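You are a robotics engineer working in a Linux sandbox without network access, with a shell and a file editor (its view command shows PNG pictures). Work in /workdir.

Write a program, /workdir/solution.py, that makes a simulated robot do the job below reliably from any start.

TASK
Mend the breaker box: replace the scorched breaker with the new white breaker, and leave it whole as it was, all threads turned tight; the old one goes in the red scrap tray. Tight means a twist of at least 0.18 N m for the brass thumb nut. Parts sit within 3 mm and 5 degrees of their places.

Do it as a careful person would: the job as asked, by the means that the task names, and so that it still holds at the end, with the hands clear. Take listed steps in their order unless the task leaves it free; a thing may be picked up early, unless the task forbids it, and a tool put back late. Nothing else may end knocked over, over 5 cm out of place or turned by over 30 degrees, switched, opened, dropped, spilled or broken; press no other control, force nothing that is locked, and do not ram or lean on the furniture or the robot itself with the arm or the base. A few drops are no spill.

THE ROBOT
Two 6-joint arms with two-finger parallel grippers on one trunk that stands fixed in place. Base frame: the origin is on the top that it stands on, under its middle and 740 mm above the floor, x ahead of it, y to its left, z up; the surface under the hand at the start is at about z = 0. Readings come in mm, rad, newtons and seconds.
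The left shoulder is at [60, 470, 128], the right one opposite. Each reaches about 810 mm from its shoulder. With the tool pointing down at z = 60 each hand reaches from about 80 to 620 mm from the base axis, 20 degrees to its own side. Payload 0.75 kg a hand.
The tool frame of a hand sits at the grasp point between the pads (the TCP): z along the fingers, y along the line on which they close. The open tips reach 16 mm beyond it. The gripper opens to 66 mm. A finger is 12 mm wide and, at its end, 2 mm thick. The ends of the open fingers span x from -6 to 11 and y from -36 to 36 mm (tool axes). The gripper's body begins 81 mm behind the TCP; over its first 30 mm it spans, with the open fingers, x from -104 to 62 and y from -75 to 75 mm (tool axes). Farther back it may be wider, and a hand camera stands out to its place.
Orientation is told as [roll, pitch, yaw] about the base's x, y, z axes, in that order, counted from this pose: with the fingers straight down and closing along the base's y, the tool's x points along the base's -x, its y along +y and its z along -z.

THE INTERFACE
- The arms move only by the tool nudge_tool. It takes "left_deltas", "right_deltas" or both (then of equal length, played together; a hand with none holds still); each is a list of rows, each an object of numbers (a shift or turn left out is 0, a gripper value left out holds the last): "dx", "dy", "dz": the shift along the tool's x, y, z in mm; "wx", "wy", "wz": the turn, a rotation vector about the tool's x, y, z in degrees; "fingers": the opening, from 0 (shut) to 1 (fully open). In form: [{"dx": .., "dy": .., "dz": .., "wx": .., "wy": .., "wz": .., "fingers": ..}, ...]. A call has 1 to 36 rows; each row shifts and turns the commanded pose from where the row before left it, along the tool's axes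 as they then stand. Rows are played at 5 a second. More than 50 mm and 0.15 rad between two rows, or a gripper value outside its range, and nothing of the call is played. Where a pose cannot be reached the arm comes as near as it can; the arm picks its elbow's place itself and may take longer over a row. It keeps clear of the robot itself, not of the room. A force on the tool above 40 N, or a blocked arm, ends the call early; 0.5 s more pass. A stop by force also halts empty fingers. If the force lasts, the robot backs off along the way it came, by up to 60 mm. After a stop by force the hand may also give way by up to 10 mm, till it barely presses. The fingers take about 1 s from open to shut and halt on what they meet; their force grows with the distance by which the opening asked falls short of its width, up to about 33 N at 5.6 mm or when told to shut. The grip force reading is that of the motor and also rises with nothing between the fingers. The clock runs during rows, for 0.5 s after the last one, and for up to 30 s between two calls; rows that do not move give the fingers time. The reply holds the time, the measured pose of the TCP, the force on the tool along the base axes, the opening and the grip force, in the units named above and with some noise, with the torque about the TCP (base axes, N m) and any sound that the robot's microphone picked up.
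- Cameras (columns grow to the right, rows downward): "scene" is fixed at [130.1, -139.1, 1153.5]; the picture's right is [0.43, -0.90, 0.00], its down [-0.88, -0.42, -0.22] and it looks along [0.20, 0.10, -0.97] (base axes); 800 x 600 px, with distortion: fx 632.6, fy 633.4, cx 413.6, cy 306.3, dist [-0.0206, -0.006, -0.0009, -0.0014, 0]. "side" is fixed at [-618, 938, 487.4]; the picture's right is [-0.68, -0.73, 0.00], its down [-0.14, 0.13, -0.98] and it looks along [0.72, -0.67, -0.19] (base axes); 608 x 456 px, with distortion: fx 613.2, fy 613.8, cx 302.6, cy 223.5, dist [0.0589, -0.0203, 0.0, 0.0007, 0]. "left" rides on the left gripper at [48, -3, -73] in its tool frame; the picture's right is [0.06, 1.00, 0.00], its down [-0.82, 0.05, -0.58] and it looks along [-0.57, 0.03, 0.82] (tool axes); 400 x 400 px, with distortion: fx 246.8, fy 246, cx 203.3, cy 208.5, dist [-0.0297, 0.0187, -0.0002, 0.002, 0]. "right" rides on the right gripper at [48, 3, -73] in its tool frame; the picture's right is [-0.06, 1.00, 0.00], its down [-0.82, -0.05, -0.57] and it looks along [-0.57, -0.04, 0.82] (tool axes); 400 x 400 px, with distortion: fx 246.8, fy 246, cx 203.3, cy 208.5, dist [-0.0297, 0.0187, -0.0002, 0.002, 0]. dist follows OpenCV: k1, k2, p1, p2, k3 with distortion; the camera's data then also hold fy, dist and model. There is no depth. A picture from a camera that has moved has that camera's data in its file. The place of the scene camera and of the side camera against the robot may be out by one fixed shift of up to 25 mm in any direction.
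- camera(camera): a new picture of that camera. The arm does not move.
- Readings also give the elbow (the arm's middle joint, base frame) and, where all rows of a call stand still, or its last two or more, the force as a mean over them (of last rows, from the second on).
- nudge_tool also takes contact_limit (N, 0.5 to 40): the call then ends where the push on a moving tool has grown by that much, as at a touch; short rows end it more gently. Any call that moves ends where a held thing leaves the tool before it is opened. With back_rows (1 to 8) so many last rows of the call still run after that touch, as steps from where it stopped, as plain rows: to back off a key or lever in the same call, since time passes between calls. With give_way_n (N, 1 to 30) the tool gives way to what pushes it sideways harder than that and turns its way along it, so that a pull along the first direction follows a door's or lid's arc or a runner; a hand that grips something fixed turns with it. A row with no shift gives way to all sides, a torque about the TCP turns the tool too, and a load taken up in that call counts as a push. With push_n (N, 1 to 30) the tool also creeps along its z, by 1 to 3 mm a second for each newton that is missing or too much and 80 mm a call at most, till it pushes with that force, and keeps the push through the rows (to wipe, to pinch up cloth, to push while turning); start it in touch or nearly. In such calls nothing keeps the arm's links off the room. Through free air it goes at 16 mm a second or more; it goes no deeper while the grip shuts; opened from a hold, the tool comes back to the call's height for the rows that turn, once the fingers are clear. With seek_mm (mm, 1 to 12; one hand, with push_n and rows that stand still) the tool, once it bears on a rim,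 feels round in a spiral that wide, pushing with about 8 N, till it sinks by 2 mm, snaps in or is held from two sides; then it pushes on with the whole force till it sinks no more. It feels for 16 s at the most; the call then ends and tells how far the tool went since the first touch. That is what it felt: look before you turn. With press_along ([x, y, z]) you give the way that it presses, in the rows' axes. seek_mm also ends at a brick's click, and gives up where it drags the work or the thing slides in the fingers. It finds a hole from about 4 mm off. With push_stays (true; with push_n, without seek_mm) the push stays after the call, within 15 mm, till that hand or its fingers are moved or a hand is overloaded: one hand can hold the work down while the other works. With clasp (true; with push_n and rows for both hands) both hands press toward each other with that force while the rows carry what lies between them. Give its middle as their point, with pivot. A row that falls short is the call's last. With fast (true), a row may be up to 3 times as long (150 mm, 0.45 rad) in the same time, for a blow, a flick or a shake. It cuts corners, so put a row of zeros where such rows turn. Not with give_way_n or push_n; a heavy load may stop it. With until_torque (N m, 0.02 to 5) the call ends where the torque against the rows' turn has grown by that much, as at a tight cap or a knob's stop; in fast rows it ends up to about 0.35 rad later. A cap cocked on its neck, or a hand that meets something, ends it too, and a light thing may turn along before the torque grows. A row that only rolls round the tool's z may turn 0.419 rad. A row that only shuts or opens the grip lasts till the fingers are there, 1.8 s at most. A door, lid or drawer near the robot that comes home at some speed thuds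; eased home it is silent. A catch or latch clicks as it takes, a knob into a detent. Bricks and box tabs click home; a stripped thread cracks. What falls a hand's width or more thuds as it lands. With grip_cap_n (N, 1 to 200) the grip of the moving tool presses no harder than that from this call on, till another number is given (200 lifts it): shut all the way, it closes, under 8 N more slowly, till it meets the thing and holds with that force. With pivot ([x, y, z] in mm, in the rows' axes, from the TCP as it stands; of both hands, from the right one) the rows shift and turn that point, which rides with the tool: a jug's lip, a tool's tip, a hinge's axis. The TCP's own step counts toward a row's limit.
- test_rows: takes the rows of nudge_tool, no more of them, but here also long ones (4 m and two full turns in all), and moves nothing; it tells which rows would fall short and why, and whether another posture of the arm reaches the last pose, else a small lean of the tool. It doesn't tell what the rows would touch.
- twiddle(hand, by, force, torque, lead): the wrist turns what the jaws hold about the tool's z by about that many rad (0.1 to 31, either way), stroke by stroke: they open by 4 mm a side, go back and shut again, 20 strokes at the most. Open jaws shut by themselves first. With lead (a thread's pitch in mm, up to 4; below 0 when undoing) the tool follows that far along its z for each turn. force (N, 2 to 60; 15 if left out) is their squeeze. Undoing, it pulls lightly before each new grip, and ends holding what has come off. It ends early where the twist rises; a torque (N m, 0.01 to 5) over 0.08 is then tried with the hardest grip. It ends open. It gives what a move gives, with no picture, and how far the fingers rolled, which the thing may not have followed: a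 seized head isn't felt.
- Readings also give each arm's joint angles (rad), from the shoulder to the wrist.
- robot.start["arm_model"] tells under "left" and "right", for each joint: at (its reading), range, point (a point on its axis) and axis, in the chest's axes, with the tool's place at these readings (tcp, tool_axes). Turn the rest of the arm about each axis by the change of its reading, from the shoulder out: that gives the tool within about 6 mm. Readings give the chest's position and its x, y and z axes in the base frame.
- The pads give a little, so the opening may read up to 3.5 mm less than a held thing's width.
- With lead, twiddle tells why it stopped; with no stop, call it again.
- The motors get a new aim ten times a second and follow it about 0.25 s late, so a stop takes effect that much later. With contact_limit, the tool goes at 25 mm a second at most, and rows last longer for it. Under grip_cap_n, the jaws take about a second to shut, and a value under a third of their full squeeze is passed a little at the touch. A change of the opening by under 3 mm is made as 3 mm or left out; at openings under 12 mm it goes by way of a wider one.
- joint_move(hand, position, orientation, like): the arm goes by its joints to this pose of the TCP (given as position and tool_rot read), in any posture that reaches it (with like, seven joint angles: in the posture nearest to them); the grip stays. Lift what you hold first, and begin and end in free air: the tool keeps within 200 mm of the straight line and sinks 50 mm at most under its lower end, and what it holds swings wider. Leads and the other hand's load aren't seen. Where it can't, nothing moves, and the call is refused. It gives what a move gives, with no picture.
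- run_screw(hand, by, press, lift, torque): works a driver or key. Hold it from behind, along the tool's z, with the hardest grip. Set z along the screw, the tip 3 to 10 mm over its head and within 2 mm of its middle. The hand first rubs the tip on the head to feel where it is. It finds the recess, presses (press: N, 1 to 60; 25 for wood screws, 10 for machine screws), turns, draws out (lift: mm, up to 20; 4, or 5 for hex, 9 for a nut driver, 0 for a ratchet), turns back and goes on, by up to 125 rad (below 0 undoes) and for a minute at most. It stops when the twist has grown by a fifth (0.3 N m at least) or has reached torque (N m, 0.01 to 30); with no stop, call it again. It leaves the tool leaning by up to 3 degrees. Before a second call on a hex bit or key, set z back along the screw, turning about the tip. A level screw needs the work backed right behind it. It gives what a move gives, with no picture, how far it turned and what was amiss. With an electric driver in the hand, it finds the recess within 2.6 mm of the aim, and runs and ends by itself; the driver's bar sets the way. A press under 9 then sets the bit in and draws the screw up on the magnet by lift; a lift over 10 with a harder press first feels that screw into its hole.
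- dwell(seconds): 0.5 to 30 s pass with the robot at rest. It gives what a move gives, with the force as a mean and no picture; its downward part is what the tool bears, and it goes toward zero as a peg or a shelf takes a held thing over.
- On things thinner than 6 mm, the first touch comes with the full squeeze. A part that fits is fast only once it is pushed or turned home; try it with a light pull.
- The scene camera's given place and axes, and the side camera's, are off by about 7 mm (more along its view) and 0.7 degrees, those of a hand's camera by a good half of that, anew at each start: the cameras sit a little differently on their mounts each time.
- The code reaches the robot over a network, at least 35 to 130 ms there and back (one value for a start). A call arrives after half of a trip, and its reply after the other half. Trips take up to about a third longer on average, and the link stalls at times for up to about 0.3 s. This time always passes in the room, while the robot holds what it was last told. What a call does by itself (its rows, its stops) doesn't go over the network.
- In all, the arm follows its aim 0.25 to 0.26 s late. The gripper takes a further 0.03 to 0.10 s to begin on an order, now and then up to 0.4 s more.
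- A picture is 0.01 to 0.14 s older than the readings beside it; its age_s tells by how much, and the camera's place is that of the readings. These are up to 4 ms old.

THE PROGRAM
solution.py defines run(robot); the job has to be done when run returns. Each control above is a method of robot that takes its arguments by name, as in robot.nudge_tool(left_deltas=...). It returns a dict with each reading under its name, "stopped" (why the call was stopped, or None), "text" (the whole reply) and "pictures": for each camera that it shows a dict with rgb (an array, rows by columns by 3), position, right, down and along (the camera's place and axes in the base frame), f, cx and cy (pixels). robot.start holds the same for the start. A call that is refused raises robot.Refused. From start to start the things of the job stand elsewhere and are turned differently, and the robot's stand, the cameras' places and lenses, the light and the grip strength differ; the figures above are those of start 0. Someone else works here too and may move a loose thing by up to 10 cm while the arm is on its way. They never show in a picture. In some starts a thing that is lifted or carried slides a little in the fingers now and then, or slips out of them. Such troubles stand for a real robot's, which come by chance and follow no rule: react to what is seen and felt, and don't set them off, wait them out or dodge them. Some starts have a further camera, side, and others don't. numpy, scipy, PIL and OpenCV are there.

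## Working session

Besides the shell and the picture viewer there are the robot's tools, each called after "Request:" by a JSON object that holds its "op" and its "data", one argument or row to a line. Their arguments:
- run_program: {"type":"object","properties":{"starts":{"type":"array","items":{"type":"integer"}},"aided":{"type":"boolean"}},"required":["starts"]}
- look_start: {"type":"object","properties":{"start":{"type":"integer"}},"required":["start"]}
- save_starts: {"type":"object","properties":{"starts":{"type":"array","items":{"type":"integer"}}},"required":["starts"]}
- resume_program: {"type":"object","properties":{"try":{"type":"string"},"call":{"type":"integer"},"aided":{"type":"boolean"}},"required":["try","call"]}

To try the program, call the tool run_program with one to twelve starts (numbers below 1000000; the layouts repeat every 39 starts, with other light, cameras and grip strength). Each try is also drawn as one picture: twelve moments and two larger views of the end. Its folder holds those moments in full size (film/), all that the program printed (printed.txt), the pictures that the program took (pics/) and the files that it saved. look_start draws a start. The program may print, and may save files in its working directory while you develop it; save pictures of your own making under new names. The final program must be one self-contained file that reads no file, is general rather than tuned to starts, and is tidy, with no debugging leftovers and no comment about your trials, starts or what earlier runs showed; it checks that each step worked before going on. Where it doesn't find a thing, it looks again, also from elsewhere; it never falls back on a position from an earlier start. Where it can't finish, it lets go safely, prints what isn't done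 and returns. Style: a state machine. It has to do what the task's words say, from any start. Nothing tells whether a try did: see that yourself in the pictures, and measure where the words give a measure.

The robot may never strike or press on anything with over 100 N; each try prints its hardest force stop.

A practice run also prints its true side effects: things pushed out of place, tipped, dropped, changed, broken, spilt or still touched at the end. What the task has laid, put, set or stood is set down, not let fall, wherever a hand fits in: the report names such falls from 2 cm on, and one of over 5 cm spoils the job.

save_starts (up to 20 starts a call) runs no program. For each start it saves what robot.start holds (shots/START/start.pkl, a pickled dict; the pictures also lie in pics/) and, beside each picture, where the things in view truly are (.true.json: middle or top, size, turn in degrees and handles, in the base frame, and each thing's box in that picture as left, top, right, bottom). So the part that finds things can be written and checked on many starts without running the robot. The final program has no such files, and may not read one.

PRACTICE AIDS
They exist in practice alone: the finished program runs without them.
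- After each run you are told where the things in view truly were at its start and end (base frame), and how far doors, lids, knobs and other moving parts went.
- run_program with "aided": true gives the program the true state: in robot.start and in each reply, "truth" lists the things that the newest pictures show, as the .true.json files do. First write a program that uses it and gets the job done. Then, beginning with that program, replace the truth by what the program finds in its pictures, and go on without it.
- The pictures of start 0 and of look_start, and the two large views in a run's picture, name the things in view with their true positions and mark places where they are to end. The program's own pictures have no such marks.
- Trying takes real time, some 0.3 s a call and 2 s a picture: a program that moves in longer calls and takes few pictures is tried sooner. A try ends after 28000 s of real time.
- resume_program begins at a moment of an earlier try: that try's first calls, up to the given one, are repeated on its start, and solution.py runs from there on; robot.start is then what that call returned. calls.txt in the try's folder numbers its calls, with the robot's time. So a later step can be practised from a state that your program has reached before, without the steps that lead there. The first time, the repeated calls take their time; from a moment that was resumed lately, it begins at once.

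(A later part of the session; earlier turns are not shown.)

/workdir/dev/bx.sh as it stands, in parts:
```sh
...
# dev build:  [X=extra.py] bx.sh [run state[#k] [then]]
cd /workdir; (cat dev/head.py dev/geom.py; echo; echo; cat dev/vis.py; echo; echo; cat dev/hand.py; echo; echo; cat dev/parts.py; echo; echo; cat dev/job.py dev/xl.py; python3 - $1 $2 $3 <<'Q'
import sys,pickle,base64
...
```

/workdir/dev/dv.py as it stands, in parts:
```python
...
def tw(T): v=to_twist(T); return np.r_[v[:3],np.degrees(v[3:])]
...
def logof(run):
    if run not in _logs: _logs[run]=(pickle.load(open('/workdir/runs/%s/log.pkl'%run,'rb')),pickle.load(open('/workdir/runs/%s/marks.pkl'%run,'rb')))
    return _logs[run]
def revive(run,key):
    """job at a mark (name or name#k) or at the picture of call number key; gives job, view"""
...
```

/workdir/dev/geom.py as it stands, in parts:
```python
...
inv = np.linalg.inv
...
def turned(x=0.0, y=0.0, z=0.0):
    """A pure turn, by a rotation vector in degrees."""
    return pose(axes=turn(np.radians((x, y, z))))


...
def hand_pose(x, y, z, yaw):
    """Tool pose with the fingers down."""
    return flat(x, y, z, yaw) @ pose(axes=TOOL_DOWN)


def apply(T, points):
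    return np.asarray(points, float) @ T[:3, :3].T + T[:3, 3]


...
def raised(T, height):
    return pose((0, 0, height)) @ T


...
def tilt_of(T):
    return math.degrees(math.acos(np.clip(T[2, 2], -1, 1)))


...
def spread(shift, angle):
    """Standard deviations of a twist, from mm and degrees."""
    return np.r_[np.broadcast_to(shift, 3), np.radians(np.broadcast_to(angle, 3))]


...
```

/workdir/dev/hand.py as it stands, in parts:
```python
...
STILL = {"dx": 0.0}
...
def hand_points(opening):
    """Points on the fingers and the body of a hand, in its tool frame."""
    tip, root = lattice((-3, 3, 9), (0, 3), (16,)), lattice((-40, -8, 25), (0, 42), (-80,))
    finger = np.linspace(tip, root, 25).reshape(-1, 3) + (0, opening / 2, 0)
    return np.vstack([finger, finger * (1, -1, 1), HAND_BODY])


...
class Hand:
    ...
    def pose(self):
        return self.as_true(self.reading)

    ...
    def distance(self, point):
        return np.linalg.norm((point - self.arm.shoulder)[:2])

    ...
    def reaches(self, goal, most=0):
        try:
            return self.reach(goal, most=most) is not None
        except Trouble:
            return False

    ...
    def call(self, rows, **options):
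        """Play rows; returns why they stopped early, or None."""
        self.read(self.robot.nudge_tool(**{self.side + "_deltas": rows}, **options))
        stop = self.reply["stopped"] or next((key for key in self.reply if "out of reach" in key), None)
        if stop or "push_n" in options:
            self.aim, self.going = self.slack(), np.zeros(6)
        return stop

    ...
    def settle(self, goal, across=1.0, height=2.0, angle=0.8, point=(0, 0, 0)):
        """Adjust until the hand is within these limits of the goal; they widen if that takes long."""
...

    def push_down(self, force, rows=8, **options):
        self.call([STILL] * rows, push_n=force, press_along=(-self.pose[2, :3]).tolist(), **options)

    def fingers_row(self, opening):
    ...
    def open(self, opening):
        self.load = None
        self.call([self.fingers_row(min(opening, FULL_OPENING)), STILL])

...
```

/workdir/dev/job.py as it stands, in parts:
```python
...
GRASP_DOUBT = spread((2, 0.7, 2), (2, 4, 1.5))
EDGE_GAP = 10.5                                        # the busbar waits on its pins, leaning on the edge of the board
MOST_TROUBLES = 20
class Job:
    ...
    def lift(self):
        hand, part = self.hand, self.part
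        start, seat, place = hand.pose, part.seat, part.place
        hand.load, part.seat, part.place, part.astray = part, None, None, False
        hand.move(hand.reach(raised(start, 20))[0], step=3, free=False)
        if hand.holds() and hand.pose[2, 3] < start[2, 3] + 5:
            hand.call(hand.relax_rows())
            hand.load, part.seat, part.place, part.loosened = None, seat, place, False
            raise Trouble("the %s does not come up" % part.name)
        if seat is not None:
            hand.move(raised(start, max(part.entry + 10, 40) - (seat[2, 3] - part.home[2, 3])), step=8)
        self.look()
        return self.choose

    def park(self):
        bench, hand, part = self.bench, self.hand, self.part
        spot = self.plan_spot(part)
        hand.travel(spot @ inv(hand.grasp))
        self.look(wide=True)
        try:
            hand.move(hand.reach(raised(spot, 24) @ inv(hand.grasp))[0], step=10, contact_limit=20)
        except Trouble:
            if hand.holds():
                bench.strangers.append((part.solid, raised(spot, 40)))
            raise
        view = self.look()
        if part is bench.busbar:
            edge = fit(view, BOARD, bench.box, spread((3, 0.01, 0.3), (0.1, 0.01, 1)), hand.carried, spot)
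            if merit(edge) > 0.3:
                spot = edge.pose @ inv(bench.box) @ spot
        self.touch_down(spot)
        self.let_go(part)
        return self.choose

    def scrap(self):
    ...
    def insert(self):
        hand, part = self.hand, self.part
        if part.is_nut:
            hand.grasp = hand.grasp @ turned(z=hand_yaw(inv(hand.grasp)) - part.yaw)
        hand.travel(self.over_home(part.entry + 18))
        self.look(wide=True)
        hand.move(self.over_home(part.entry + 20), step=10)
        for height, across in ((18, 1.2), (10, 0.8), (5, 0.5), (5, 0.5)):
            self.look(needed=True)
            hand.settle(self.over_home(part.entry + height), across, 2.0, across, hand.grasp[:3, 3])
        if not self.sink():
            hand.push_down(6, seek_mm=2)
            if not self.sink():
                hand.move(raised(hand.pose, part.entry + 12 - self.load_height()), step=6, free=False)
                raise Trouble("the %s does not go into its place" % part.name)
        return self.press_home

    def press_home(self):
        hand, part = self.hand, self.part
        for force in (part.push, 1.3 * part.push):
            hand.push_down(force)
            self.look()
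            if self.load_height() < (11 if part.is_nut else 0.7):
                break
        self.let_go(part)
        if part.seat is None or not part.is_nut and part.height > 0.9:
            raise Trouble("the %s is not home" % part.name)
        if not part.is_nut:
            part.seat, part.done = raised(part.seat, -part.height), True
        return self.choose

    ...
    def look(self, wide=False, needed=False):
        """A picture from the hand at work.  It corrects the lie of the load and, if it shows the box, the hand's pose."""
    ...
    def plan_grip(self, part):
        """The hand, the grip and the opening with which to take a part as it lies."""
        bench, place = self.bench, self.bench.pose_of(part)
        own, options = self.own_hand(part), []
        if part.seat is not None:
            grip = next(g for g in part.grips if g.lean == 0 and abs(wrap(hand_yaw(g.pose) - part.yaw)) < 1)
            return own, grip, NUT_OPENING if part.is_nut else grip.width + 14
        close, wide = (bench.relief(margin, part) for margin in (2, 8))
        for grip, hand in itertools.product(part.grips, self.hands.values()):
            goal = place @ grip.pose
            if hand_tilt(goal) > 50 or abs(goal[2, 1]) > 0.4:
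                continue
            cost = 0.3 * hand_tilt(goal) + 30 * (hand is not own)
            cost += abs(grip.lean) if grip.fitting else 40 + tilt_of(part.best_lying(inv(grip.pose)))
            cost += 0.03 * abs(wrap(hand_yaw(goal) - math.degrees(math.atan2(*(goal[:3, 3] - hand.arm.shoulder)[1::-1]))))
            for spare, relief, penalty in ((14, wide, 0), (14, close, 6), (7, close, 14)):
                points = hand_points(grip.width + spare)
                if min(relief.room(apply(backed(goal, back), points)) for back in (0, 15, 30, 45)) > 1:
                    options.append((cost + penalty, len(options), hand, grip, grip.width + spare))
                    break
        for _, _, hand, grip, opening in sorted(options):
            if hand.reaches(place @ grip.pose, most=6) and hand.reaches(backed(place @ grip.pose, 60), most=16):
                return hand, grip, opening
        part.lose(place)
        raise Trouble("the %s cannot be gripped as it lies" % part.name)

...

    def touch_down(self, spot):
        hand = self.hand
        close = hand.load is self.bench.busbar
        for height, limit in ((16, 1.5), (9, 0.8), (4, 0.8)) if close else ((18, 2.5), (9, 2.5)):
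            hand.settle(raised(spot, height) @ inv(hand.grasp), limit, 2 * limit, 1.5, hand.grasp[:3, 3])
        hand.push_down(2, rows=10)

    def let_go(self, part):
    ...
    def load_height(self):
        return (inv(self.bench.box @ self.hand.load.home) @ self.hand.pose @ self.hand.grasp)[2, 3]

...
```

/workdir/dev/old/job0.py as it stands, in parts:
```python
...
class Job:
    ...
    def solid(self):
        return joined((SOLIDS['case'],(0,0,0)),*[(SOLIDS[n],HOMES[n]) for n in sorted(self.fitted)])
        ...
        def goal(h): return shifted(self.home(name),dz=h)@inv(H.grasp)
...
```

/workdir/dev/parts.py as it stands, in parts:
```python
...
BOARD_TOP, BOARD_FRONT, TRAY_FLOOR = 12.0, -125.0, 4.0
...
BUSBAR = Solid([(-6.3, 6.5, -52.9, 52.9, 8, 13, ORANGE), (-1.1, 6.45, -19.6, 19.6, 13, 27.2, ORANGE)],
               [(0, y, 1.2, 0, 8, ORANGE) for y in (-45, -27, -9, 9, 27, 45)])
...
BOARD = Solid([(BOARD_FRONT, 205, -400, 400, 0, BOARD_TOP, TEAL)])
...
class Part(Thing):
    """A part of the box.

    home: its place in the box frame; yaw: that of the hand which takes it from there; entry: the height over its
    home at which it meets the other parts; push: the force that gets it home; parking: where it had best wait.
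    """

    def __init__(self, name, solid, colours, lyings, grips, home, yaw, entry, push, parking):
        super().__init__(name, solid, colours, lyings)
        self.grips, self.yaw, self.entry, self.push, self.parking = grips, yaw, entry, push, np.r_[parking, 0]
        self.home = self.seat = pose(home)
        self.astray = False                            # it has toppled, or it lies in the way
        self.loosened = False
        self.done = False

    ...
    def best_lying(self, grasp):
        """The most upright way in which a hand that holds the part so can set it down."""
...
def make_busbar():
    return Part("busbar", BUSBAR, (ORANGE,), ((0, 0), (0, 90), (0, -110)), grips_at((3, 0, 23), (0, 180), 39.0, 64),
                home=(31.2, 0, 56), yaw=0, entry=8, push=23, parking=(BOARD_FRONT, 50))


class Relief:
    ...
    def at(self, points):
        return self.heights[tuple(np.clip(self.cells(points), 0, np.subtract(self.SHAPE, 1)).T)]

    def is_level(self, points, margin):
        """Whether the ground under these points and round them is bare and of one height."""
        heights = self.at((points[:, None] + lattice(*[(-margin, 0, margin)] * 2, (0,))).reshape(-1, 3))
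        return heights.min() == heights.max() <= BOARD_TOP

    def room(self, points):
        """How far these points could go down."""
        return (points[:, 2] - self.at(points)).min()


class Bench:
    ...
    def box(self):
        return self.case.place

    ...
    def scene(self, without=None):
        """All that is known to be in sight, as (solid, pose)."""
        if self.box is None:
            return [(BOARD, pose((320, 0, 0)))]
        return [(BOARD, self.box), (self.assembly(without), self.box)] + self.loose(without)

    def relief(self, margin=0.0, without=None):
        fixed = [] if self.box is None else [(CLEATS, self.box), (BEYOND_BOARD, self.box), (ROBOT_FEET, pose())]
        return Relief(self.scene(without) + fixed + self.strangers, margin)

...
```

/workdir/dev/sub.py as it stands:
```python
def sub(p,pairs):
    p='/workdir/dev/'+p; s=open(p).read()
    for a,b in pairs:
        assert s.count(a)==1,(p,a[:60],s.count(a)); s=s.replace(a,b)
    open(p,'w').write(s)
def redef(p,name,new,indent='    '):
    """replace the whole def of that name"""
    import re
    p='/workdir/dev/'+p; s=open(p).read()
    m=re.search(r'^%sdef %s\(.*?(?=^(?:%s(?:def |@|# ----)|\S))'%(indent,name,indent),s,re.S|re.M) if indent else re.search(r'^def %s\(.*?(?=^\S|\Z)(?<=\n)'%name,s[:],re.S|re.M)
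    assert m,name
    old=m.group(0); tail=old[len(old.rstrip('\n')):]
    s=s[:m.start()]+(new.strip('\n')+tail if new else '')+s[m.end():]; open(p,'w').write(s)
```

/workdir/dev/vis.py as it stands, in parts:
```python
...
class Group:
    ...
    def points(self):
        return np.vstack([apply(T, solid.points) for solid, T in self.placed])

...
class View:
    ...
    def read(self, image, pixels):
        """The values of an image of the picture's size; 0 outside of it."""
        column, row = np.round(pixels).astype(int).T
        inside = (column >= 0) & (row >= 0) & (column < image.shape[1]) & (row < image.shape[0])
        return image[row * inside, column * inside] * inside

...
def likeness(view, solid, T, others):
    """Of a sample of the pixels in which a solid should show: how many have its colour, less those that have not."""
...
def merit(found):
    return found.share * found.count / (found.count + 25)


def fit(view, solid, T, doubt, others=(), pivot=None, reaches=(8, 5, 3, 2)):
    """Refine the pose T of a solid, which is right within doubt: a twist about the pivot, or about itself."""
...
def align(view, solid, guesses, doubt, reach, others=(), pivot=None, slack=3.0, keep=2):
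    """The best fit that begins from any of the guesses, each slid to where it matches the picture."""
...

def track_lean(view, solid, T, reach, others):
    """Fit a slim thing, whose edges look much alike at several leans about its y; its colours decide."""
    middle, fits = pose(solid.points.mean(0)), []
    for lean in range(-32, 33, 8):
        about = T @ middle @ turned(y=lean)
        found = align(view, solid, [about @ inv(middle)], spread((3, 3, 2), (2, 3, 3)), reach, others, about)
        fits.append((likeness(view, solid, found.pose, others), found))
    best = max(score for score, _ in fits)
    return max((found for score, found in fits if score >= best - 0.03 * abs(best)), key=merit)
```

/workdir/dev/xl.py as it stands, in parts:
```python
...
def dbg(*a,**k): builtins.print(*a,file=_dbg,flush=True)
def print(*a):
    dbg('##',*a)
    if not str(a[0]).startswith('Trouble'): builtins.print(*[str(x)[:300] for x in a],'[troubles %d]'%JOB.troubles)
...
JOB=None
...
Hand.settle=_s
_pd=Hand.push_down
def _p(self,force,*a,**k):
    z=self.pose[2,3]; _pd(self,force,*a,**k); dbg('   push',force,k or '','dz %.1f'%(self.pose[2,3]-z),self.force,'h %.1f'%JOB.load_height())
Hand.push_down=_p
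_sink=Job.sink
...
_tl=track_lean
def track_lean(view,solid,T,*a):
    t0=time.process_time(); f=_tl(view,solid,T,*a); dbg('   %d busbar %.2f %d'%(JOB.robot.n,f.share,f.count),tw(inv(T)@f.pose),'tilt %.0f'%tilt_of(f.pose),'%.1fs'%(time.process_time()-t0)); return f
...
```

```bash
cd /workdir; for s in 0 1 3 4 5 7; do echo "-- $s"; grep "##" runs/019_start$s/dbg.txt | sort | uniq -c | cut -c1-150; done; awk '/== lift:busbar/{f=1} f' runs/019_start1/dbg.txt | head -12 | cut -c1-160
```

```text
-- 0
      1 ## Not done: the left thumb nut, the right thumb nut, the cover, the busbar, the scorched breaker, the new breaker.
     21 ## Trouble: there is no room for the busbar.
-- 1
      1 ## Not done: the left thumb nut, the right thumb nut, the cover, the busbar, the scorched breaker, the new breaker.
     21 ## Trouble: there is no room for the busbar.
-- 3
      1 ## Not done: the left thumb nut, the right thumb nut, the cover, the busbar, the scorched breaker, the new breaker.
     21 ## Trouble: there is no room for the busbar.
-- 4
      1 ## Not done: the left thumb nut, the right thumb nut, the cover, the busbar, the scorched breaker, the new breaker.
     21 ## Trouble: there is no room for the busbar.
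-- 5
      1 ## Not done: the left thumb nut, the right thumb nut, the cover, the busbar, the scorched breaker, the new breaker.
     21 ## Trouble: there is no room for the busbar.
-- 7
      1 ## Not done: the left thumb nut, the right thumb nut, the cover, the busbar, the scorched breaker, the new breaker.
     21 ## Trouble: there is no room for the busbar.
== lift:busbar 224 t 365.1 shift [ 0.3 -2.6 -2.9] [-0.3 -1.6  1.1]
   ! 225 {'heard': 'pop'}
   227 busbar 0.75 101 [-0.1  2.2 -1.2  0.  -5.8 -0.5] tilt 5 2.3s
   227 box 0.86 565 [ 0.9 -1.2 -0.1  0.1 -0.2  0.1] 0.3s
   true [([349.0, -45.0, 99.0], -90.0, 0)]
== park:busbar 227 t 368.3 shift [ 1.2 -1.4 -3. ] [-0.2 -1.4  1.1]
## Trouble: there is no room for the busbar.
   true [([349.0, -45.0, 99.0], -90.0, 0)]
== recover:busbar 227 t 368.3 shift [ 1.2 -1.4 -3. ] [-0.2 -1.4  1.1]
   true [([347.0, -47.0, 125.0], -91.0, 1)]
== park:busbar 229 t 373.8 shift [ 1.2 -1.4 -3. ] [-0.2 -1.4  1.1]
## Trouble: there is no room for the busbar.
```

```bash
cd /workdir && cat > tmp/t.py <<'E'
exec(open('/workdir/dev/dv.py').read())
for s in (0,1,3,4,5,7):
    j,_=revive('019_start%d'%s,'park:busbar'); b=j.bench; H=j.hand; part=b.busbar
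    print(s,'grasp',tw(inv(hand_pose(0,0,0,0)@H.grasp)),'lying',tilt_of(part.best_lying(H.grasp)))
    bare=b.relief(); near=b.relief(2)
    for y in (50,):
        spot=b.box@pose((BOARD_FRONT-EDGE_GAP,y,0))@turned(y=6); goal=spot@inv(H.grasp); P=apply(goal,hand_points(53))
        k=np.argmin(P[:,2]-near.at(P))
        print('   ',bare.is_level(apply(spot,part.shell-(14,0,0)),10),H.distance(goal[:3,3]).round(),near.room(P).round(1),P[k],H.reaches(goal),H.reaches(raised(goal,60),10))
E
python3 tmp/t.py
```

```text
0 grasp [ 6.7 -0.3 33.   0.5  3.4  0.1] lying 2.4027320194202514e-05
    True 501.0 -5.1 [306.8 -62.9  87.5] True True
1 grasp [ 9.6 -1.6 34.1 -0.6  6.2  0.3] lying 9.313570918021479e-06
    True 489.0 -9.3 [312.5   1.1  83.3] True True
3 grasp [ 7.3 -0.2 34.3 -0.9  5.5  0.1] lying 5.5659232081422456e-05
    True 483.0 -7.5 [309.3  -2.7  85.1] True True
4 grasp [ 8.2 -0.  33.2 -0.1  2.2 -0.4] lying 1.7075472925031877e-06
    True 497.0 -2.1 [305.2   9.9  90.5] True True
5 grasp [ 8.4 -0.1 34.   0.1  3.4 -0.1] lying 1.0421635496217848e-05
    True 499.0 -3.7 [309.  -63.9  88.9] True True
7 grasp [ 6.8 -0.  33.2 -0.6  3.3 -0.1] lying 3.5777088966869455e-05
    True 490.0 -4.2 [312.7  -1.   88.4] True True
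```

```bash
cd /workdir && python3 - <<'E'
exec(open('/workdir/dev/sub.py').read())
s=open('dev/vis.py').read(); s=s[:s.index('def track_lean')]+'''def track_lean(view, solid, T, reach, others):
    """Fit a slim thing whose edges look much alike at several leans about its y.

    Its colours decide; the lean stays as it is unless they speak against it.
    """
    middle, fits = pose(solid.points.mean(0)), []
    for lean, doubt in [(0, 0.2)] + [(lean, 3) for lean in range(-32, 33, 8)]:
        about = T @ middle @ turned(y=lean)
        fits.append(align(view, solid, [about @ inv(middle)], spread((3, 3, 2), (2, doubt, 3)), reach, others, about))
    scores = [likeness(view, solid, found.pose, others) for found in fits]
    good = [found for found, score in zip(fits, scores) if score >= max(scores) - 0.035 * abs(max(scores))]
    return fits[0] if good[0] is fits[0] else max(good, key=merit)
'''
open('dev/vis.py','w').write(s)
sub('parts.py',[
('''    home: its place in the box frame; yaw: that of the hand which takes it from there; entry: the height over its
    home at which it meets the other parts; push: the force that gets it home; parking: where it had best wait.
''','''    home: its place in the box frame; yaw, lean: those of the hand which takes it from there; entry: the height over
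    its home at which it meets the other parts; push: the force that gets it home; parking: where it had best wait.
'''),
("home, yaw, entry, push, parking):","home, yaw, entry, push, parking, lean=0):"),
("        self.grips, self.yaw, self.entry, self.push, self.parking = grips, yaw, entry, push, np.r_[parking, 0]\n",
 "        self.grips, self.yaw, self.lean = grips, yaw, lean\n        self.entry, self.push, self.parking = entry, push, np.r_[parking, 0]\n"),
("yaw=0, entry=8, push=23, parking=(BOARD_FRONT, 50))","yaw=0, entry=8, push=23, parking=(BOARD_FRONT, 40), lean=-8)"),
])
sub('hand.py',[
('''    def push_down(self, force, rows=8, **options):
        self.call([STILL] * rows, push_n=force, press_along=(-self.pose[2, :3]).tolist(), **options)
''','''    def push(self, force, way=(0, 0, -1), rows=8, **options):
        """Creep along a way, in the base frame, till the hand pushes with this force."""
        self.call([STILL] * rows, push_n=force, press_along=(way @ self.pose[:3, :3]).tolist(), **options)
''')])
sub('job.py',[
("g.lean == 0 and","g.lean == part.lean and"),
("cost += abs(grip.lean) if grip.fitting","cost += abs(grip.lean - part.lean) if grip.fitting"),
("EDGE_GAP = 10.5                                        # the busbar waits on its pins, leaning on the edge of the board","EDGE_GAP = 12.0                                        # the busbar is set on its pins and slid to lean on the board"),
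('''        if part is bench.busbar:
            edge = fit(view, BOARD, bench.box, spread((3, 0.01, 0.3), (0.1, 0.01, 1)), hand.carried, spot)
            if merit(edge) > 0.3:
                spot = edge.pose @ inv(bench.box) @ spot
        self.touch_down(spot)
''','''        self.touch_down(spot)
        if part is bench.busbar and tilt_of(spot) < 25:
            hand.push(2, bench.box[:3, 0])
'''),
("        view = self.look()\n        self.touch_down(spot)\n        if part is bench.busbar","        self.look()\n        self.touch_down(spot)\n        if part is bench.busbar"),
("hand.push_down(6, seek_mm=2)","hand.push(6, seek_mm=2)"),("hand.push_down(force)","hand.push(force)"),
])
redef('job.py','touch_down','''
    def touch_down(self, spot):
        hand = self.hand
        for height in (18, 8):
            hand.settle(raised(spot, height) @ inv(hand.grasp), 1.5, 3.5, 1.5, hand.grasp[:3, 3])
        hand.push(2, rows=10)
''')
sub('xl.py',[("_pd=Hand.push_down","_pd=Hand.push"),("Hand.push_down=_p","Hand.push=_p"),
("z=self.pose[2,3]; _pd(self,force,*a,**k); dbg('   push',force,k or '','dz %.1f'%(self.pose[2,3]-z),self.force,'h %.1f'%JOB.load_height())",
 "z=self.pose[:3,3]; _pd(self,force,*a,**k); dbg('   push',force,k or '','d',self.pose[:3,3]-z,'F',self.force,'at',tw(inv(JOB.bench.box@self.load.home)@self.pose@self.grasp))")])
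E
cat > tmp/t.py <<'E'
exec(open('/workdir/dev/dv.py').read())
for s in (0,1,3,4,5,7):
    run='019_start%d'%s; log,marks=logof(run); k=[m[1] for m in marks if m[0]=='park:busbar'][0]
    j,v=revive(run,k); b=j.bench; H=j.hand; T=H.pose@H.grasp
    f=track_lean(v,BUSBAR,T,8,b.scene()); print(s,'%.2f'%f.share,tw(inv(T)@f.pose),[(t['centre'],t['tilt']) for t in log[k]['rep']['truth'] if 'busbar' in t['name']],apply(f.pose,(0,0,14)),b.box[:2,3])
E
python3 tmp/t.py; dev/bx.sh 019_start1 take:busbar
```

```text
0 0.58 [ 0.2  0.4 -0.4  0.  -0.1  0.1] [([349.0, -45.0, 111.0], 0)] [349.4 -37.5 110.1] [317.6 -37.2]
1 0.75 [-0.1  2.2 -1.2  0.  -5.8 -0.5] [([349.0, -45.0, 99.0], 0)] [346.3 -47.7 104.5] [317.5 -48.6]
3 0.70 [ 2.6  1.   0.1  0.3 -5.4  0.1] [([347.0, -46.0, 107.0], 3)] [347.7 -54.4 107.3] [318.1 -53.5]
4 0.72 [-0.7  0.1  0.   0.4 -0.2  0.3] [([349.0, -45.0, 112.0], 0)] [347.5 -39.3 111.8] [316.3 -39.4]
5 0.56 [-0.9  0.2 -0.8 -0.3 -0.   0. ] [([348.0, -45.0, 113.0], 1)] [348.9 -37.4 112.9] [317.8 -38.5]
7 0.67 [ 0.   0.2 -0.5 -0.2 -2.6  0. ] [([348.0, -44.0, 110.0], 0)] [353.2 -51.8 109.5] [322.7 -51.6]resume 019_start1 call 211
```

```bash
cd /workdir && ls && wc -l dev/*.py && cat dev/bx.sh && cat dev/head.py dev/geom.py
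```

```text
__pycache__
dev
pics
runs
shots
solution.py
start0
tmp
   59 dev/dv.py
  103 dev/geom.py
  359 dev/hand.py
   16 dev/head.py
  517 dev/job.py
   10 dev/lg.py
   13 dev/mont.py
  283 dev/parts.py
   13 dev/sub.py
  358 dev/vis.py
  111 dev/xl.py
 1842 total
#!/bin/bash
# dev build:  [X=extra.py] bx.sh [run state[#k] [then]]
cd /workdir; (cat dev/head.py dev/geom.py; echo; echo; cat dev/vis.py; echo; echo; cat dev/hand.py; echo; echo; cat dev/parts.py; echo; echo; cat dev/job.py dev/xl.py; python3 - $1 $2 $3 <<'Q'
import sys,pickle,base64
a=sys.argv[1:]
if a:
    nm,_,k=a[1].partition('#')
    m=[m for m in pickle.load(open('runs/%s/marks.pkl'%a[0],'rb')) if m[0]==nm][int(k or 0)]
    print('RESUME=%r'%base64.b64encode(pickle.dumps((m[0].split(':')[0],)+m[1:]))); print('THEN=%r'%(a[2] if len(a)>2 else None)); print('resume',a[0],'call',m[1],file=sys.stderr)
else: print('RESUME=None')
Q
[ -n "$X" ] && cat $X) > solution.py; python3 -m py_compile solution.py
"""Replace the scorched breaker in the breaker box.

The thumb nuts, the cover and the busbar come off and are parked, the scorched breaker goes into the scrap tray, and
the box is built up again round the new breaker.  The arms are soft, so every close move is corrected by the hand's
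camera, which fits edge models of the parts to its pictures.  The state machine is the class Job at the end.
"""
import collections
import functools
import itertools
import math

import cv2
import numpy as np
from scipy.optimize import least_squares
from scipy.spatial.transform import Rotation

# --------------------------------------------------------------------------
# Poses are 4 x 4 matrices in mm.  A twist is [shift, rotation vector].
# --------------------------------------------------------------------------
TOOL_DOWN = np.diag([-1.0, 1.0, -1.0])
inv = np.linalg.inv


def pose(place=(0, 0, 0), axes=None):
    T = np.eye(4)
    T[:3, 3] = place
    if axes is not None:
        T[:3, :3] = axes
    return T


def turn(vector):
    return Rotation.from_rotvec(vector).as_matrix()


def turn_vector(axes):
    return Rotation.from_matrix(axes).as_rotvec()


def turned(x=0.0, y=0.0, z=0.0):
    """A pure turn, by a rotation vector in degrees."""
    return pose(axes=turn(np.radians((x, y, z))))


def flat(x, y, z, yaw=0.0):
    """Pose of a level thing; yaw in degrees."""
    return pose((x, y, z)) @ turned(z=yaw)


def hand_pose(x, y, z, yaw):
    """Tool pose with the fingers down."""
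    return flat(x, y, z, yaw) @ pose(axes=TOOL_DOWN)


def apply(T, points):
    return np.asarray(points, float) @ T[:3, :3].T + T[:3, 3]


def from_twist(v):
    return pose(v[:3], turn(v[3:]))


def to_twist(T):
    return np.r_[T[:3, 3], turn_vector(T[:3, :3])]


def raised(T, height):
    return pose((0, 0, height)) @ T


def backed(T, distance):
    """A tool pose drawn back along its fingers."""
    return T @ pose((0, 0, -distance))


def swung(T, point, vector):
    """T turned about a point by a rotation vector, both in the frame that T is given in."""
    return pose(point, turn(vector)) @ pose(-np.asarray(point, float)) @ T


def yaw_of(T):
    return math.degrees(math.atan2(T[1, 0] - T[0, 1], T[0, 0] + T[1, 1]))


def hand_yaw(T):
    return yaw_of(T @ pose(axes=TOOL_DOWN))


def tilt_of(T):
    return math.degrees(math.acos(np.clip(T[2, 2], -1, 1)))


def hand_tilt(T):
    return 180 - tilt_of(T)


def apart(one, other):
    """Distance and angle in degrees between two poses."""
    twist = to_twist(inv(one) @ other)
    return np.linalg.norm(twist[:3]), math.degrees(np.linalg.norm(twist[3:]))


def wrap(degrees):
    return (degrees + 180) % 360 - 180


def spread(shift, angle):
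    """Standard deviations of a twist, from mm and degrees."""
    return np.r_[np.broadcast_to(shift, 3), np.radians(np.broadcast_to(angle, 3))]


def unit(vectors):
    return vectors / np.maximum(np.linalg.norm(vectors, axis=-1, keepdims=True), 1e-9)


def lattice(*ranges):
    return np.array(list(itertools.product(*ranges)), float)
```

```bash
cd /workdir && cat dev/vis.py
```

```text
# --------------------------------------------------------------------------
# Seeing: colours tell where a thing may be, its edges tell how it lies.
# --------------------------------------------------------------------------
TEAL, TABLE = (75, 110, 113), (186, 169, 145)          # the board and the table top


class Solid:
    """A rigid thing of blocks (x0, x1, y0, y1, z0, z1, colour) and upright drums (x, y, r, z0, z1, colour).

    If only some of its edges are sharp in a picture, sharp(x, y, z) tells their points.
    """

    def __init__(self, blocks=(), drums=(), sharp=None):
        self.drums = list(drums)
        self.low = np.array([block[0:6:2] for block in blocks], float).reshape(-1, 3)
        self.high = np.array([block[1:6:2] for block in blocks], float).reshape(-1, 3)
        self.colours = np.array([piece[-1] for piece in (*blocks, *drums)], float)
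        self.hulls, points, tangents = [], [], []
        for low, high in zip(self.low, self.high):
            self.hulls.append(lattice(*zip(low, high)))
            for axis, length in enumerate(high - low):
                count = int(length / min(3.0, 1.0 + length / 12)) if length > 2.5 else 0
                for corner in ((0, 0), (0, 1), (1, 0), (1, 1)):
                    edge = np.tile(np.where(np.insert(corner, axis, 0), high, low), (count, 1))
                    edge[:, axis] += length * (np.arange(count) + 0.5) / max(count, 1)
                    points.append(edge)
                    tangents.append(np.tile(np.eye(3)[axis], (count, 1)))
        for x, y, radius, z0, z1, _ in drums:
            angle = np.linspace(0, 2 * math.pi, 48 if radius > 5.5 else 12, endpoint=False)
            for z in (z0, z1):
                points.append(np.c_[x + radius * np.cos(angle), y + radius * np.sin(angle), np.full(len(angle), z)])
                tangents.append(np.c_[-np.sin(angle), np.cos(angle), np.zeros(len(angle))])
            self.hulls.append(np.vstack(points[-2:]))
        self.points, self.tangents = np.vstack(points), np.vstack(tangents)
        if sharp is not None:
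            kept = [sharp(*point) for point in self.points]
            self.points, self.tangents = self.points[kept], self.tangents[kept]

    def cast(self, eye, rays):
        """For each ray: its parameter at the first hit (inf for none), and the colour and the normal there."""
        rays = np.where(np.abs(rays) < 1e-9, 1e-9, rays)
        one, other = (self.low - eye) / rays[:, None], (self.high - eye) / rays[:, None]
        enter, leave = np.minimum(one, other), np.maximum(one, other).min(2)
        normals, enter = [-np.eye(3)[enter.argmax(2)] * np.sign(rays)[:, None]], enter.max(2)
        hits = [np.where((enter < leave) & (enter > 0), enter, np.inf)]
        for x, y, radius, z0, z1, _ in self.drums:
            offset = eye[:2] - (x, y)
            a, b = (rays[:, :2] ** 2).sum(1), rays[:, :2] @ offset
            square = b * b - a * (offset @ offset - radius ** 2)
            root = np.sqrt(np.maximum(square, 0))
            one, other = (z0 - eye[2]) / rays[:, 2], (z1 - eye[2]) / rays[:, 2]
            cap, wall = np.minimum(one, other), (-b - root) / a
            enter, leave = np.maximum(cap, wall), np.minimum(np.maximum(one, other), (-b + root) / a)
            hits.append(np.where((square > 0) & (enter < leave) & (enter > 0), enter, np.inf)[:, None])
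            outward = np.c_[unit(offset + wall[:, None] * rays[:, :2]), np.zeros(len(rays))]
            normals.append(np.where((cap > wall)[:, None], -np.sign(rays) * (0, 0, 1), outward)[:, None])
        hits = np.hstack(hits)
        row, first = np.arange(len(rays)), hits.argmin(1)
        return hits[row, first], self.colours[first], np.hstack(normals)[row, first]


class Group:
    """Several (solid, pose) that act as one solid."""

    def __init__(self, placed):
        self.placed = list(placed)

    def points(self):
        return np.vstack([apply(T, solid.points) for solid, T in self.placed])

    def tangents(self):
        return np.vstack([solid.tangents @ T[:3, :3].T for solid, T in self.placed])

    def hulls(self):
        return [apply(T, hull) for solid, T in self.placed for hull in solid.hulls]

    def colours(self):
        return [colour for solid, _ in self.placed for colour in solid.colours]

    def cast(self, eye, rays):
        near, colour, normal = np.full(len(rays), np.inf), np.zeros((len(rays), 3)), np.zeros((len(rays), 3))
        for solid, T in self.placed:
            hit, paint, facing = solid.cast(apply(inv(T), eye), rays @ T[:3, :3])
            nearer = hit < near
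            near[nearer], colour[nearer], normal[nearer] = hit[nearer], paint[nearer], facing[nearer] @ T[:3, :3].T
        return near, colour, normal


def chroma(rgb):
    rgb = np.asarray(rgb, np.float32) + 8
    return np.log(rgb[..., 0::2] / rgb[..., 1:2])


def tinted(tints, colour, slack=0.0):
    """Which of these chromas pass for a colour; strong colours vary more."""
    wanted = chroma(colour)
    return np.linalg.norm(tints - wanted, axis=-1) < 0.075 + 0.3 * np.linalg.norm(wanted, axis=-1) + slack


class View:
    """One picture with the pose of its camera; free marks the pixels that the hand does not hide."""

    def __init__(self, picture, camera=None):
        self.smooth = cv2.GaussianBlur(picture["rgb"].astype(np.float32), (0, 0), 0.6)
        self.focal = np.array([picture["f"], picture.get("fy", picture["f"])])
        self.centre = np.array([picture["cx"], picture["cy"]])
        self.dist = np.array(picture.get("dist", np.zeros(5)), float)
        axes = Rotation.from_matrix(np.array([picture[k] for k in ("right", "down", "along")]).T).as_matrix()
        self.camera = pose(picture["position"], axes) if camera is None else camera
        self.free = np.zeros(self.smooth.shape[:2], np.uint8)
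        self.free[4:-4, 4:-4] = 1

    @property
    def eye(self):
        return self.camera[:3, 3]

    def project(self, points):
        local = apply(inv(self.camera), points)
        x, y = np.clip(local[:, :2] / np.maximum(local[:, 2:], 1.0), -2, 2).T
        k1, k2, p1, p2 = self.dist[:4]
        square = x * x + y * y
        gain = 1 + k1 * square + k2 * square ** 2
        bent = np.c_[x * gain + 2 * p1 * x * y + p2 * (square + 2 * x * x),
                     y * gain + 2 * p2 * x * y + p1 * (square + 2 * y * y)]
        return np.where(local[:, 2:] > 5, bent * self.focal + self.centre, -1000.0)

    def rays(self, pixels):
        matrix = np.array([[self.focal[0], 0, self.centre[0]], [0, self.focal[1], self.centre[1]], [0, 0, 1]])
        plane = cv2.undistortPoints(np.asarray(pixels, float).reshape(-1, 1, 2), matrix, self.dist).reshape(-1, 2)
        return np.c_[plane, np.ones(len(plane))] @ self.camera[:3, :3].T

    def pixels_per_mm(self, point):
        return self.focal[0] / np.linalg.norm(point - self.eye)

    def read(self, image, pixels):
        """The values of an image of the picture's size; 0 outside of it."""
        column, row = np.round(pixels).astype(int).T
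        inside = (column >= 0) & (row >= 0) & (column < image.shape[1]) & (row < image.shape[0])
        return image[row * inside, column * inside] * inside

    def shadow(self, hulls, margin=0):
        """The pixels that these convex hulls cover, and a margin round them."""
        covered = np.zeros_like(self.free)
        for hull in hulls:
            pixels = self.project(hull)
            pixels = pixels[pixels[:, 0] > -1000]
            if len(pixels) > 2:
                cv2.fillConvexPoly(covered, cv2.convexHull(np.round(pixels).astype(np.int32)), 1)
        return cv2.dilate(covered, np.ones((2 * margin + 1,) * 2, np.uint8)) > 0

    def balanced(self):
        """Chroma and brightness without the camera's cast and exposure, going by the board and the table."""
        tints, light = chroma(cv2.GaussianBlur(self.smooth, (0, 0), 0.8)), self.smooth.mean(2)
        usable = (self.free > 0) & (light > 40)
        counts = np.histogram2d(*tints[usable].T, bins=np.linspace(-0.81, 0.81, 82))[0]
        counts = np.sqrt(cv2.GaussianBlur(counts, (0, 0), 1.5))
        casts = lattice(range(-10, 11), range(-10, 11)).astype(int)
        score = sum(weight * counts[tuple((casts + np.round(chroma(colour) / 0.02).astype(int) + 40).T)]
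                    for colour, weight in ((TEAL, 1.0), (TABLE, 0.7), ((200, 200, 200), 0.4)))
        tints = tints - 0.02 * casts[(score * (1 - (casts ** 2).sum(1) / 500)).argmax()]
        gains = np.concatenate([light[usable & tinted(tints, colour)] / np.mean(colour) for colour in (TEAL, TABLE)])
        return tints, light / (np.percentile(gains, 65) if len(gains) else 1.0)

    def shows(self, colour, slack=0.0):
        tints, light = self.balanced
        return tinted(tints, colour, slack) & (light > np.mean(colour) * (0.62 if np.ptp(colour) < 20 else 0.3))

    def colours_at(self, pixels):
        pixels = pixels.astype(np.float32)
        return cv2.remap(self.smooth, pixels[..., 0], pixels[..., 1], cv2.INTER_LINEAR,
                         borderMode=cv2.BORDER_REPLICATE)

    def normals(self, points, tangents):
        pixels = self.project(points)
        along = unit(self.project(points + 0.1 * tangents) - pixels)
        return pixels, along[:, ::-1] * (1, -1)

    def steps(self, pixels, normals, reach):
        """Across the edges: offsets along the normals, and the step in colour, in chroma and the brightness there."""
        offsets = np.arange(-reach - 2, reach + 2.01, 0.5)
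        line = pixels[:, None] + offsets[:, None] * normals[:, None]
        along = (normals[:, ::-1] * (1, -1))[:, None]
        profile = sum(self.colours_at(line + k * along) for k in (-1.2, 0, 1.2)) / 3
        tints = chroma(profile)
        return offsets[3:-3], profile[:, 4:-2] - profile[:, 2:-4], tints[:, 6:] - tints[:, :-6], profile[:, 3:-3].mean(2)


class Outline:
    """Those edge points of a solid that a view should show, with the colour step expected across each."""

    def __init__(self, view, solid, T, others=(), most=2500):
        scene = Group([(solid, T), *others])
        points, tangents = apply(T, solid.points), solid.tangents @ T[:3, :3].T
        index = np.flatnonzero(view.read(view.free, view.project(points)))
        index = index[::len(index) // most + 1]
        rays = points[index] - view.eye
        index = index[scene.cast(view.eye, rays)[0] > 1 - 0.25 / np.linalg.norm(rays, axis=1)]
        rays = points[index] - view.eye
        distance = np.linalg.norm(rays, axis=1)
        across = np.cross(tangents[index], unit(rays))
        clear = np.linalg.norm(across, axis=1) > 0.3
        across = unit(across) * 1.3 * distance[:, None] / view.focal[0]
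        near, colour, normal = map(np.array, zip(*(scene.cast(view.eye, rays + k * across) for k in (-1, 1))))
        colour[np.isinf(near)], normal[np.isinf(near)] = TABLE, (0, 0, 1)
        step = colour[1] - colour[0]
        lit = np.diff(colour * (0.6 + 0.4 * np.maximum(normal[..., 2:], 0)), axis=0)[0]
        gap = np.ptp(np.minimum(near, 9), axis=0) * distance
        keep = clear & ((np.linalg.norm(step, axis=1) > 45) | ((normal[0] * normal[1]).sum(1) < 0.7) | (gap > 12))
        index = index[keep]
        self.points, self.tangents = solid.points[index], solid.tangents[index]
        pixels, normals = view.normals(points[index], tangents[index])
        side = np.sign(((view.project(points[index] + across[keep]) - pixels) * normals).sum(1))
        self.sure = ((np.linalg.norm(lit, axis=1) > 60) & ((step * lit).sum(1) >= 0))[keep]
        self.step = unit(lit[keep]) * (side * self.sure)[:, None]
        self.tint = np.diff(chroma(colour), axis=0)[0][keep] * side[:, None]

    def place(self, view, T):
        return view.normals(apply(T, self.points), self.tangents @ T[:3, :3].T)

    def edges(self, view, T, reach):
        """Up to three picture edges near each point: pixels, normals, their offsets and their worth."""
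        pixels, normals = self.place(view, T)
        offsets, steps, tints, brightness = view.steps(pixels, normals, reach)
        size = np.linalg.norm(steps, axis=2)
        agrees = (steps * self.step[:, None]).sum(2) / np.maximum(size, 1e-6)
        gain = np.where(self.sure[:, None], np.clip(0.6 + agrees, 0, 1), 0.8) / (brightness + 40)
        before, here, after = size[:, :-2], size[:, 1:-1], size[:, 2:]
        worth = np.clip((here * gain[:, 1:-1] - 0.02) / 0.08, 0, 1) * ((here >= before) & (here > after))
        contrast = (self.tint ** 2).sum(1, keepdims=True)
        tinged = (tints[:, 1:-1] * self.tint[:, None]).sum(2) / np.maximum(contrast, 0.01)
        worth *= np.where(contrast > 0.3, np.clip(5 * tinged - 0.5, 0, 1), 1.0)
        best = np.argsort(-worth * (1 + here / 1000) * (1 - 0.3 * np.abs(offsets[1:-1]) / reach), axis=1)[:, :3]
        place = offsets[1:-1] + 0.25 * (before - after) / np.minimum(before - 2 * here + after, -1e-6)
        return pixels, normals, np.take_along_axis(place, best, 1), np.take_along_axis(worth, best, 1)


def likeness(view, solid, T, others):
    """Of a sample of the pixels in which a solid should show: how many have its colour, less those that have not."""
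    covered = view.shadow([apply(T, hull) for hull in solid.hulls]) & (view.free > 0)
    rows, columns = 2 * np.array(np.nonzero(covered[::2, ::2]))
    if len(rows) == 0:
        return 0
    rays = view.rays(np.c_[columns, rows])
    near, colour, _ = Group([(solid, T)]).cast(view.eye, rays)
    right = tinted(view.balanced[0][rows, columns], colour, 0.04)
    return (2 * right - 1)[near < Group(others).cast(view.eye, rays)[0]].sum()


Fit = collections.namedtuple("Fit", "pose share count")   # count edge points were found, this share of those expected
PROBES = np.diag(spread(0.01, 0.005))


def merit(found):
    return found.share * found.count / (found.count + 25)


def fit(view, solid, T, doubt, others=(), pivot=None, reaches=(8, 5, 3, 2)):
    """Refine the pose T of a solid, which is right within doubt: a twist about the pivot, or about itself."""
    pivot = T if pivot is None else pivot
    carried, twist = inv(pivot) @ T, np.zeros(6)
    for reach in reaches:
        outline = Outline(view, solid, T, others)
        if len(outline.points) < 10:
            return Fit(T, 0.0, 0)
        pixels, normals, offsets, worth = outline.edges(view, T, reach)

        def moved(v):
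            return ((view.project(apply(pivot @ from_twist(v) @ carried, outline.points)) - pixels) * normals).sum(1)

        slope = np.stack([(moved(twist + probe) - moved(twist)) / probe.sum() for probe in PROBES], 1)
        for width in np.geomspace(0.6 * reach, max(0.2 * reach, 0.6), 5):
            misses = offsets - moved(twist)[:, None]
            weights = worth / (1 + (misses / width) ** 2) ** 2
            row, choice = np.arange(len(misses)), weights.argmax(1)
            miss, weight = misses[row, choice], weights[row, choice] / (1.5 * width) ** 2
            normal = slope.T @ (slope * weight[:, None]) + np.diag(doubt ** -2.0)
            twist = twist + np.linalg.solve(normal, slope.T @ (weight * miss) - twist / doubt ** 2)
        T = pivot @ from_twist(twist) @ carried
    found = (np.abs(miss) < 0.9) & (worth[row, choice] > 0.1)
    return Fit(T, found.mean(), int(found.sum()))


def search(view, solid, guesses, reach, others, slack):
    """Slide guessed poses, turned wrong by up to slack degrees, over the picture by up to reach mm.

    Gives (score, pose, middle of its outline, shift in pixels) for each, the best first.
    """
    points = apply(guesses[0], solid.points)
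    scale = view.pixels_per_mm(points.mean(0))
    coarse = np.clip(scale * np.linalg.norm(points.std(0)) * math.radians(slack) / 1.6, 1.0, 5.0)
    small = cv2.resize(cv2.GaussianBlur(view.smooth, (0, 0), coarse), None, fx=1 / coarse, fy=1 / coarse)
    free = cv2.resize(view.free.astype(np.float32), small.shape[1::-1], interpolation=cv2.INTER_AREA) > 0.99
    gain = (free / (small.mean(2) + 40))[..., None].astype(np.float32)
    span = int(min(reach * scale, 130) / coarse) + 1
    slopes = [np.pad(cv2.Sobel(small, cv2.CV_32F, *order) * gain / 8, ((span + 1,) * 2, (span + 1,) * 2, (0, 0)))
              for order in ((1, 0), (0, 1))]
    results = []
    for T in guesses:
        outline = Outline(view, solid, T, others, most=600)
        if len(outline.points) < 10:
            continue
        pixels, normals = outline.place(view, T)
        score = np.zeros((2 * span + 1,) * 2, np.float32)
        for pixel, normal, sure, wanted in zip(pixels, normals.astype(np.float32), outline.sure, outline.step):
            column, row = np.round((pixel + 0.5) / coarse + 0.5).astype(int)
            window = np.s_[row:row + 2 * span + 1, column:column + 2 * span + 1]
            step = normal[0] * slopes[0][window] + normal[1] * slopes[1][window]
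            score += np.clip(step @ wanted.astype(np.float32), -0.02, 0.05) if sure else 0.5 * np.minimum(np.abs(step).max(2), 0.05)
        shift = (np.array(np.unravel_index(score.argmax(), score.shape))[::-1] - span) * coarse
        results.append((score.max() / (len(pixels) + 20), T, apply(T, outline.points).mean(0), shift))
    return sorted(results, key=lambda result: -result[0])


def align(view, solid, guesses, doubt, reach, others=(), pivot=None, slack=3.0, keep=2):
    """The best fit that begins from any of the guesses, each slid to where it matches the picture."""
    best = Fit(guesses[0], 0.0, 0)
    for _, T, middle, shift in search(view, solid, guesses, reach, others, slack)[:keep]:
        about = T if pivot is None else pivot
        local, twist = apply(inv(about), [middle]), np.zeros(6)
        wanted = view.project([middle])[0] + shift
        for _ in range(3):
            at = np.array([view.project(apply(about @ from_twist(twist + v), local))[0] for v in (np.zeros(6), *PROBES)])
            slope = ((at[1:] - at[0]) / PROBES.sum(1)[:, None]).T * doubt
            twist = twist + doubt * np.linalg.lstsq(slope, wanted - at[0], rcond=None)[0]
        T = about @ from_twist(twist) @ inv(about) @ T
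        found = fit(view, solid, T, doubt, others, pivot, (12, 8, 5, 3, 2))
        best = max(best, fit(view, solid, found.pose, doubt, others, pivot, (4, 2)), key=merit)
    return best


def track(view, solid, T, doubt, reach, others=(), pivot=None, turns=((0, 0, 0),), enough=0.7):
    """Fit a solid near T; if too small a share of it fits, also try it slid by up to reach mm and turned."""
    near = fit(view, solid, T, doubt, others, pivot)
    if near.share > enough:
        return near
    about = T if pivot is None else pivot
    guesses = [about @ turned(*each) @ inv(about) @ T for each in turns]
    far = align(view, solid, guesses, doubt, reach, others, pivot)
    return far if merit(far) > merit(near) + 0.06 else near


def track_lean(view, solid, T, reach, others):
    """Fit a slim thing whose edges look much alike at several leans about its y.

    Its colours decide; the lean stays as it is unless they speak against it.
    """
    middle, fits = pose(solid.points.mean(0)), []
    for lean, doubt in [(0, 0.2)] + [(lean, 3) for lean in range(-32, 33, 8)]:
        about = T @ middle @ turned(y=lean)
        fits.append(align(view, solid, [about @ inv(middle)], spread((3, 3, 2), (2, doubt, 3)), reach, others, about))
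    scores = [likeness(view, solid, found.pose, others) for found in fits]
    good = [found for found, score in zip(fits, scores) if score >= max(scores) - 0.035 * abs(max(scores))]
    return fits[0] if good[0] is fits[0] else max(good, key=merit)
```

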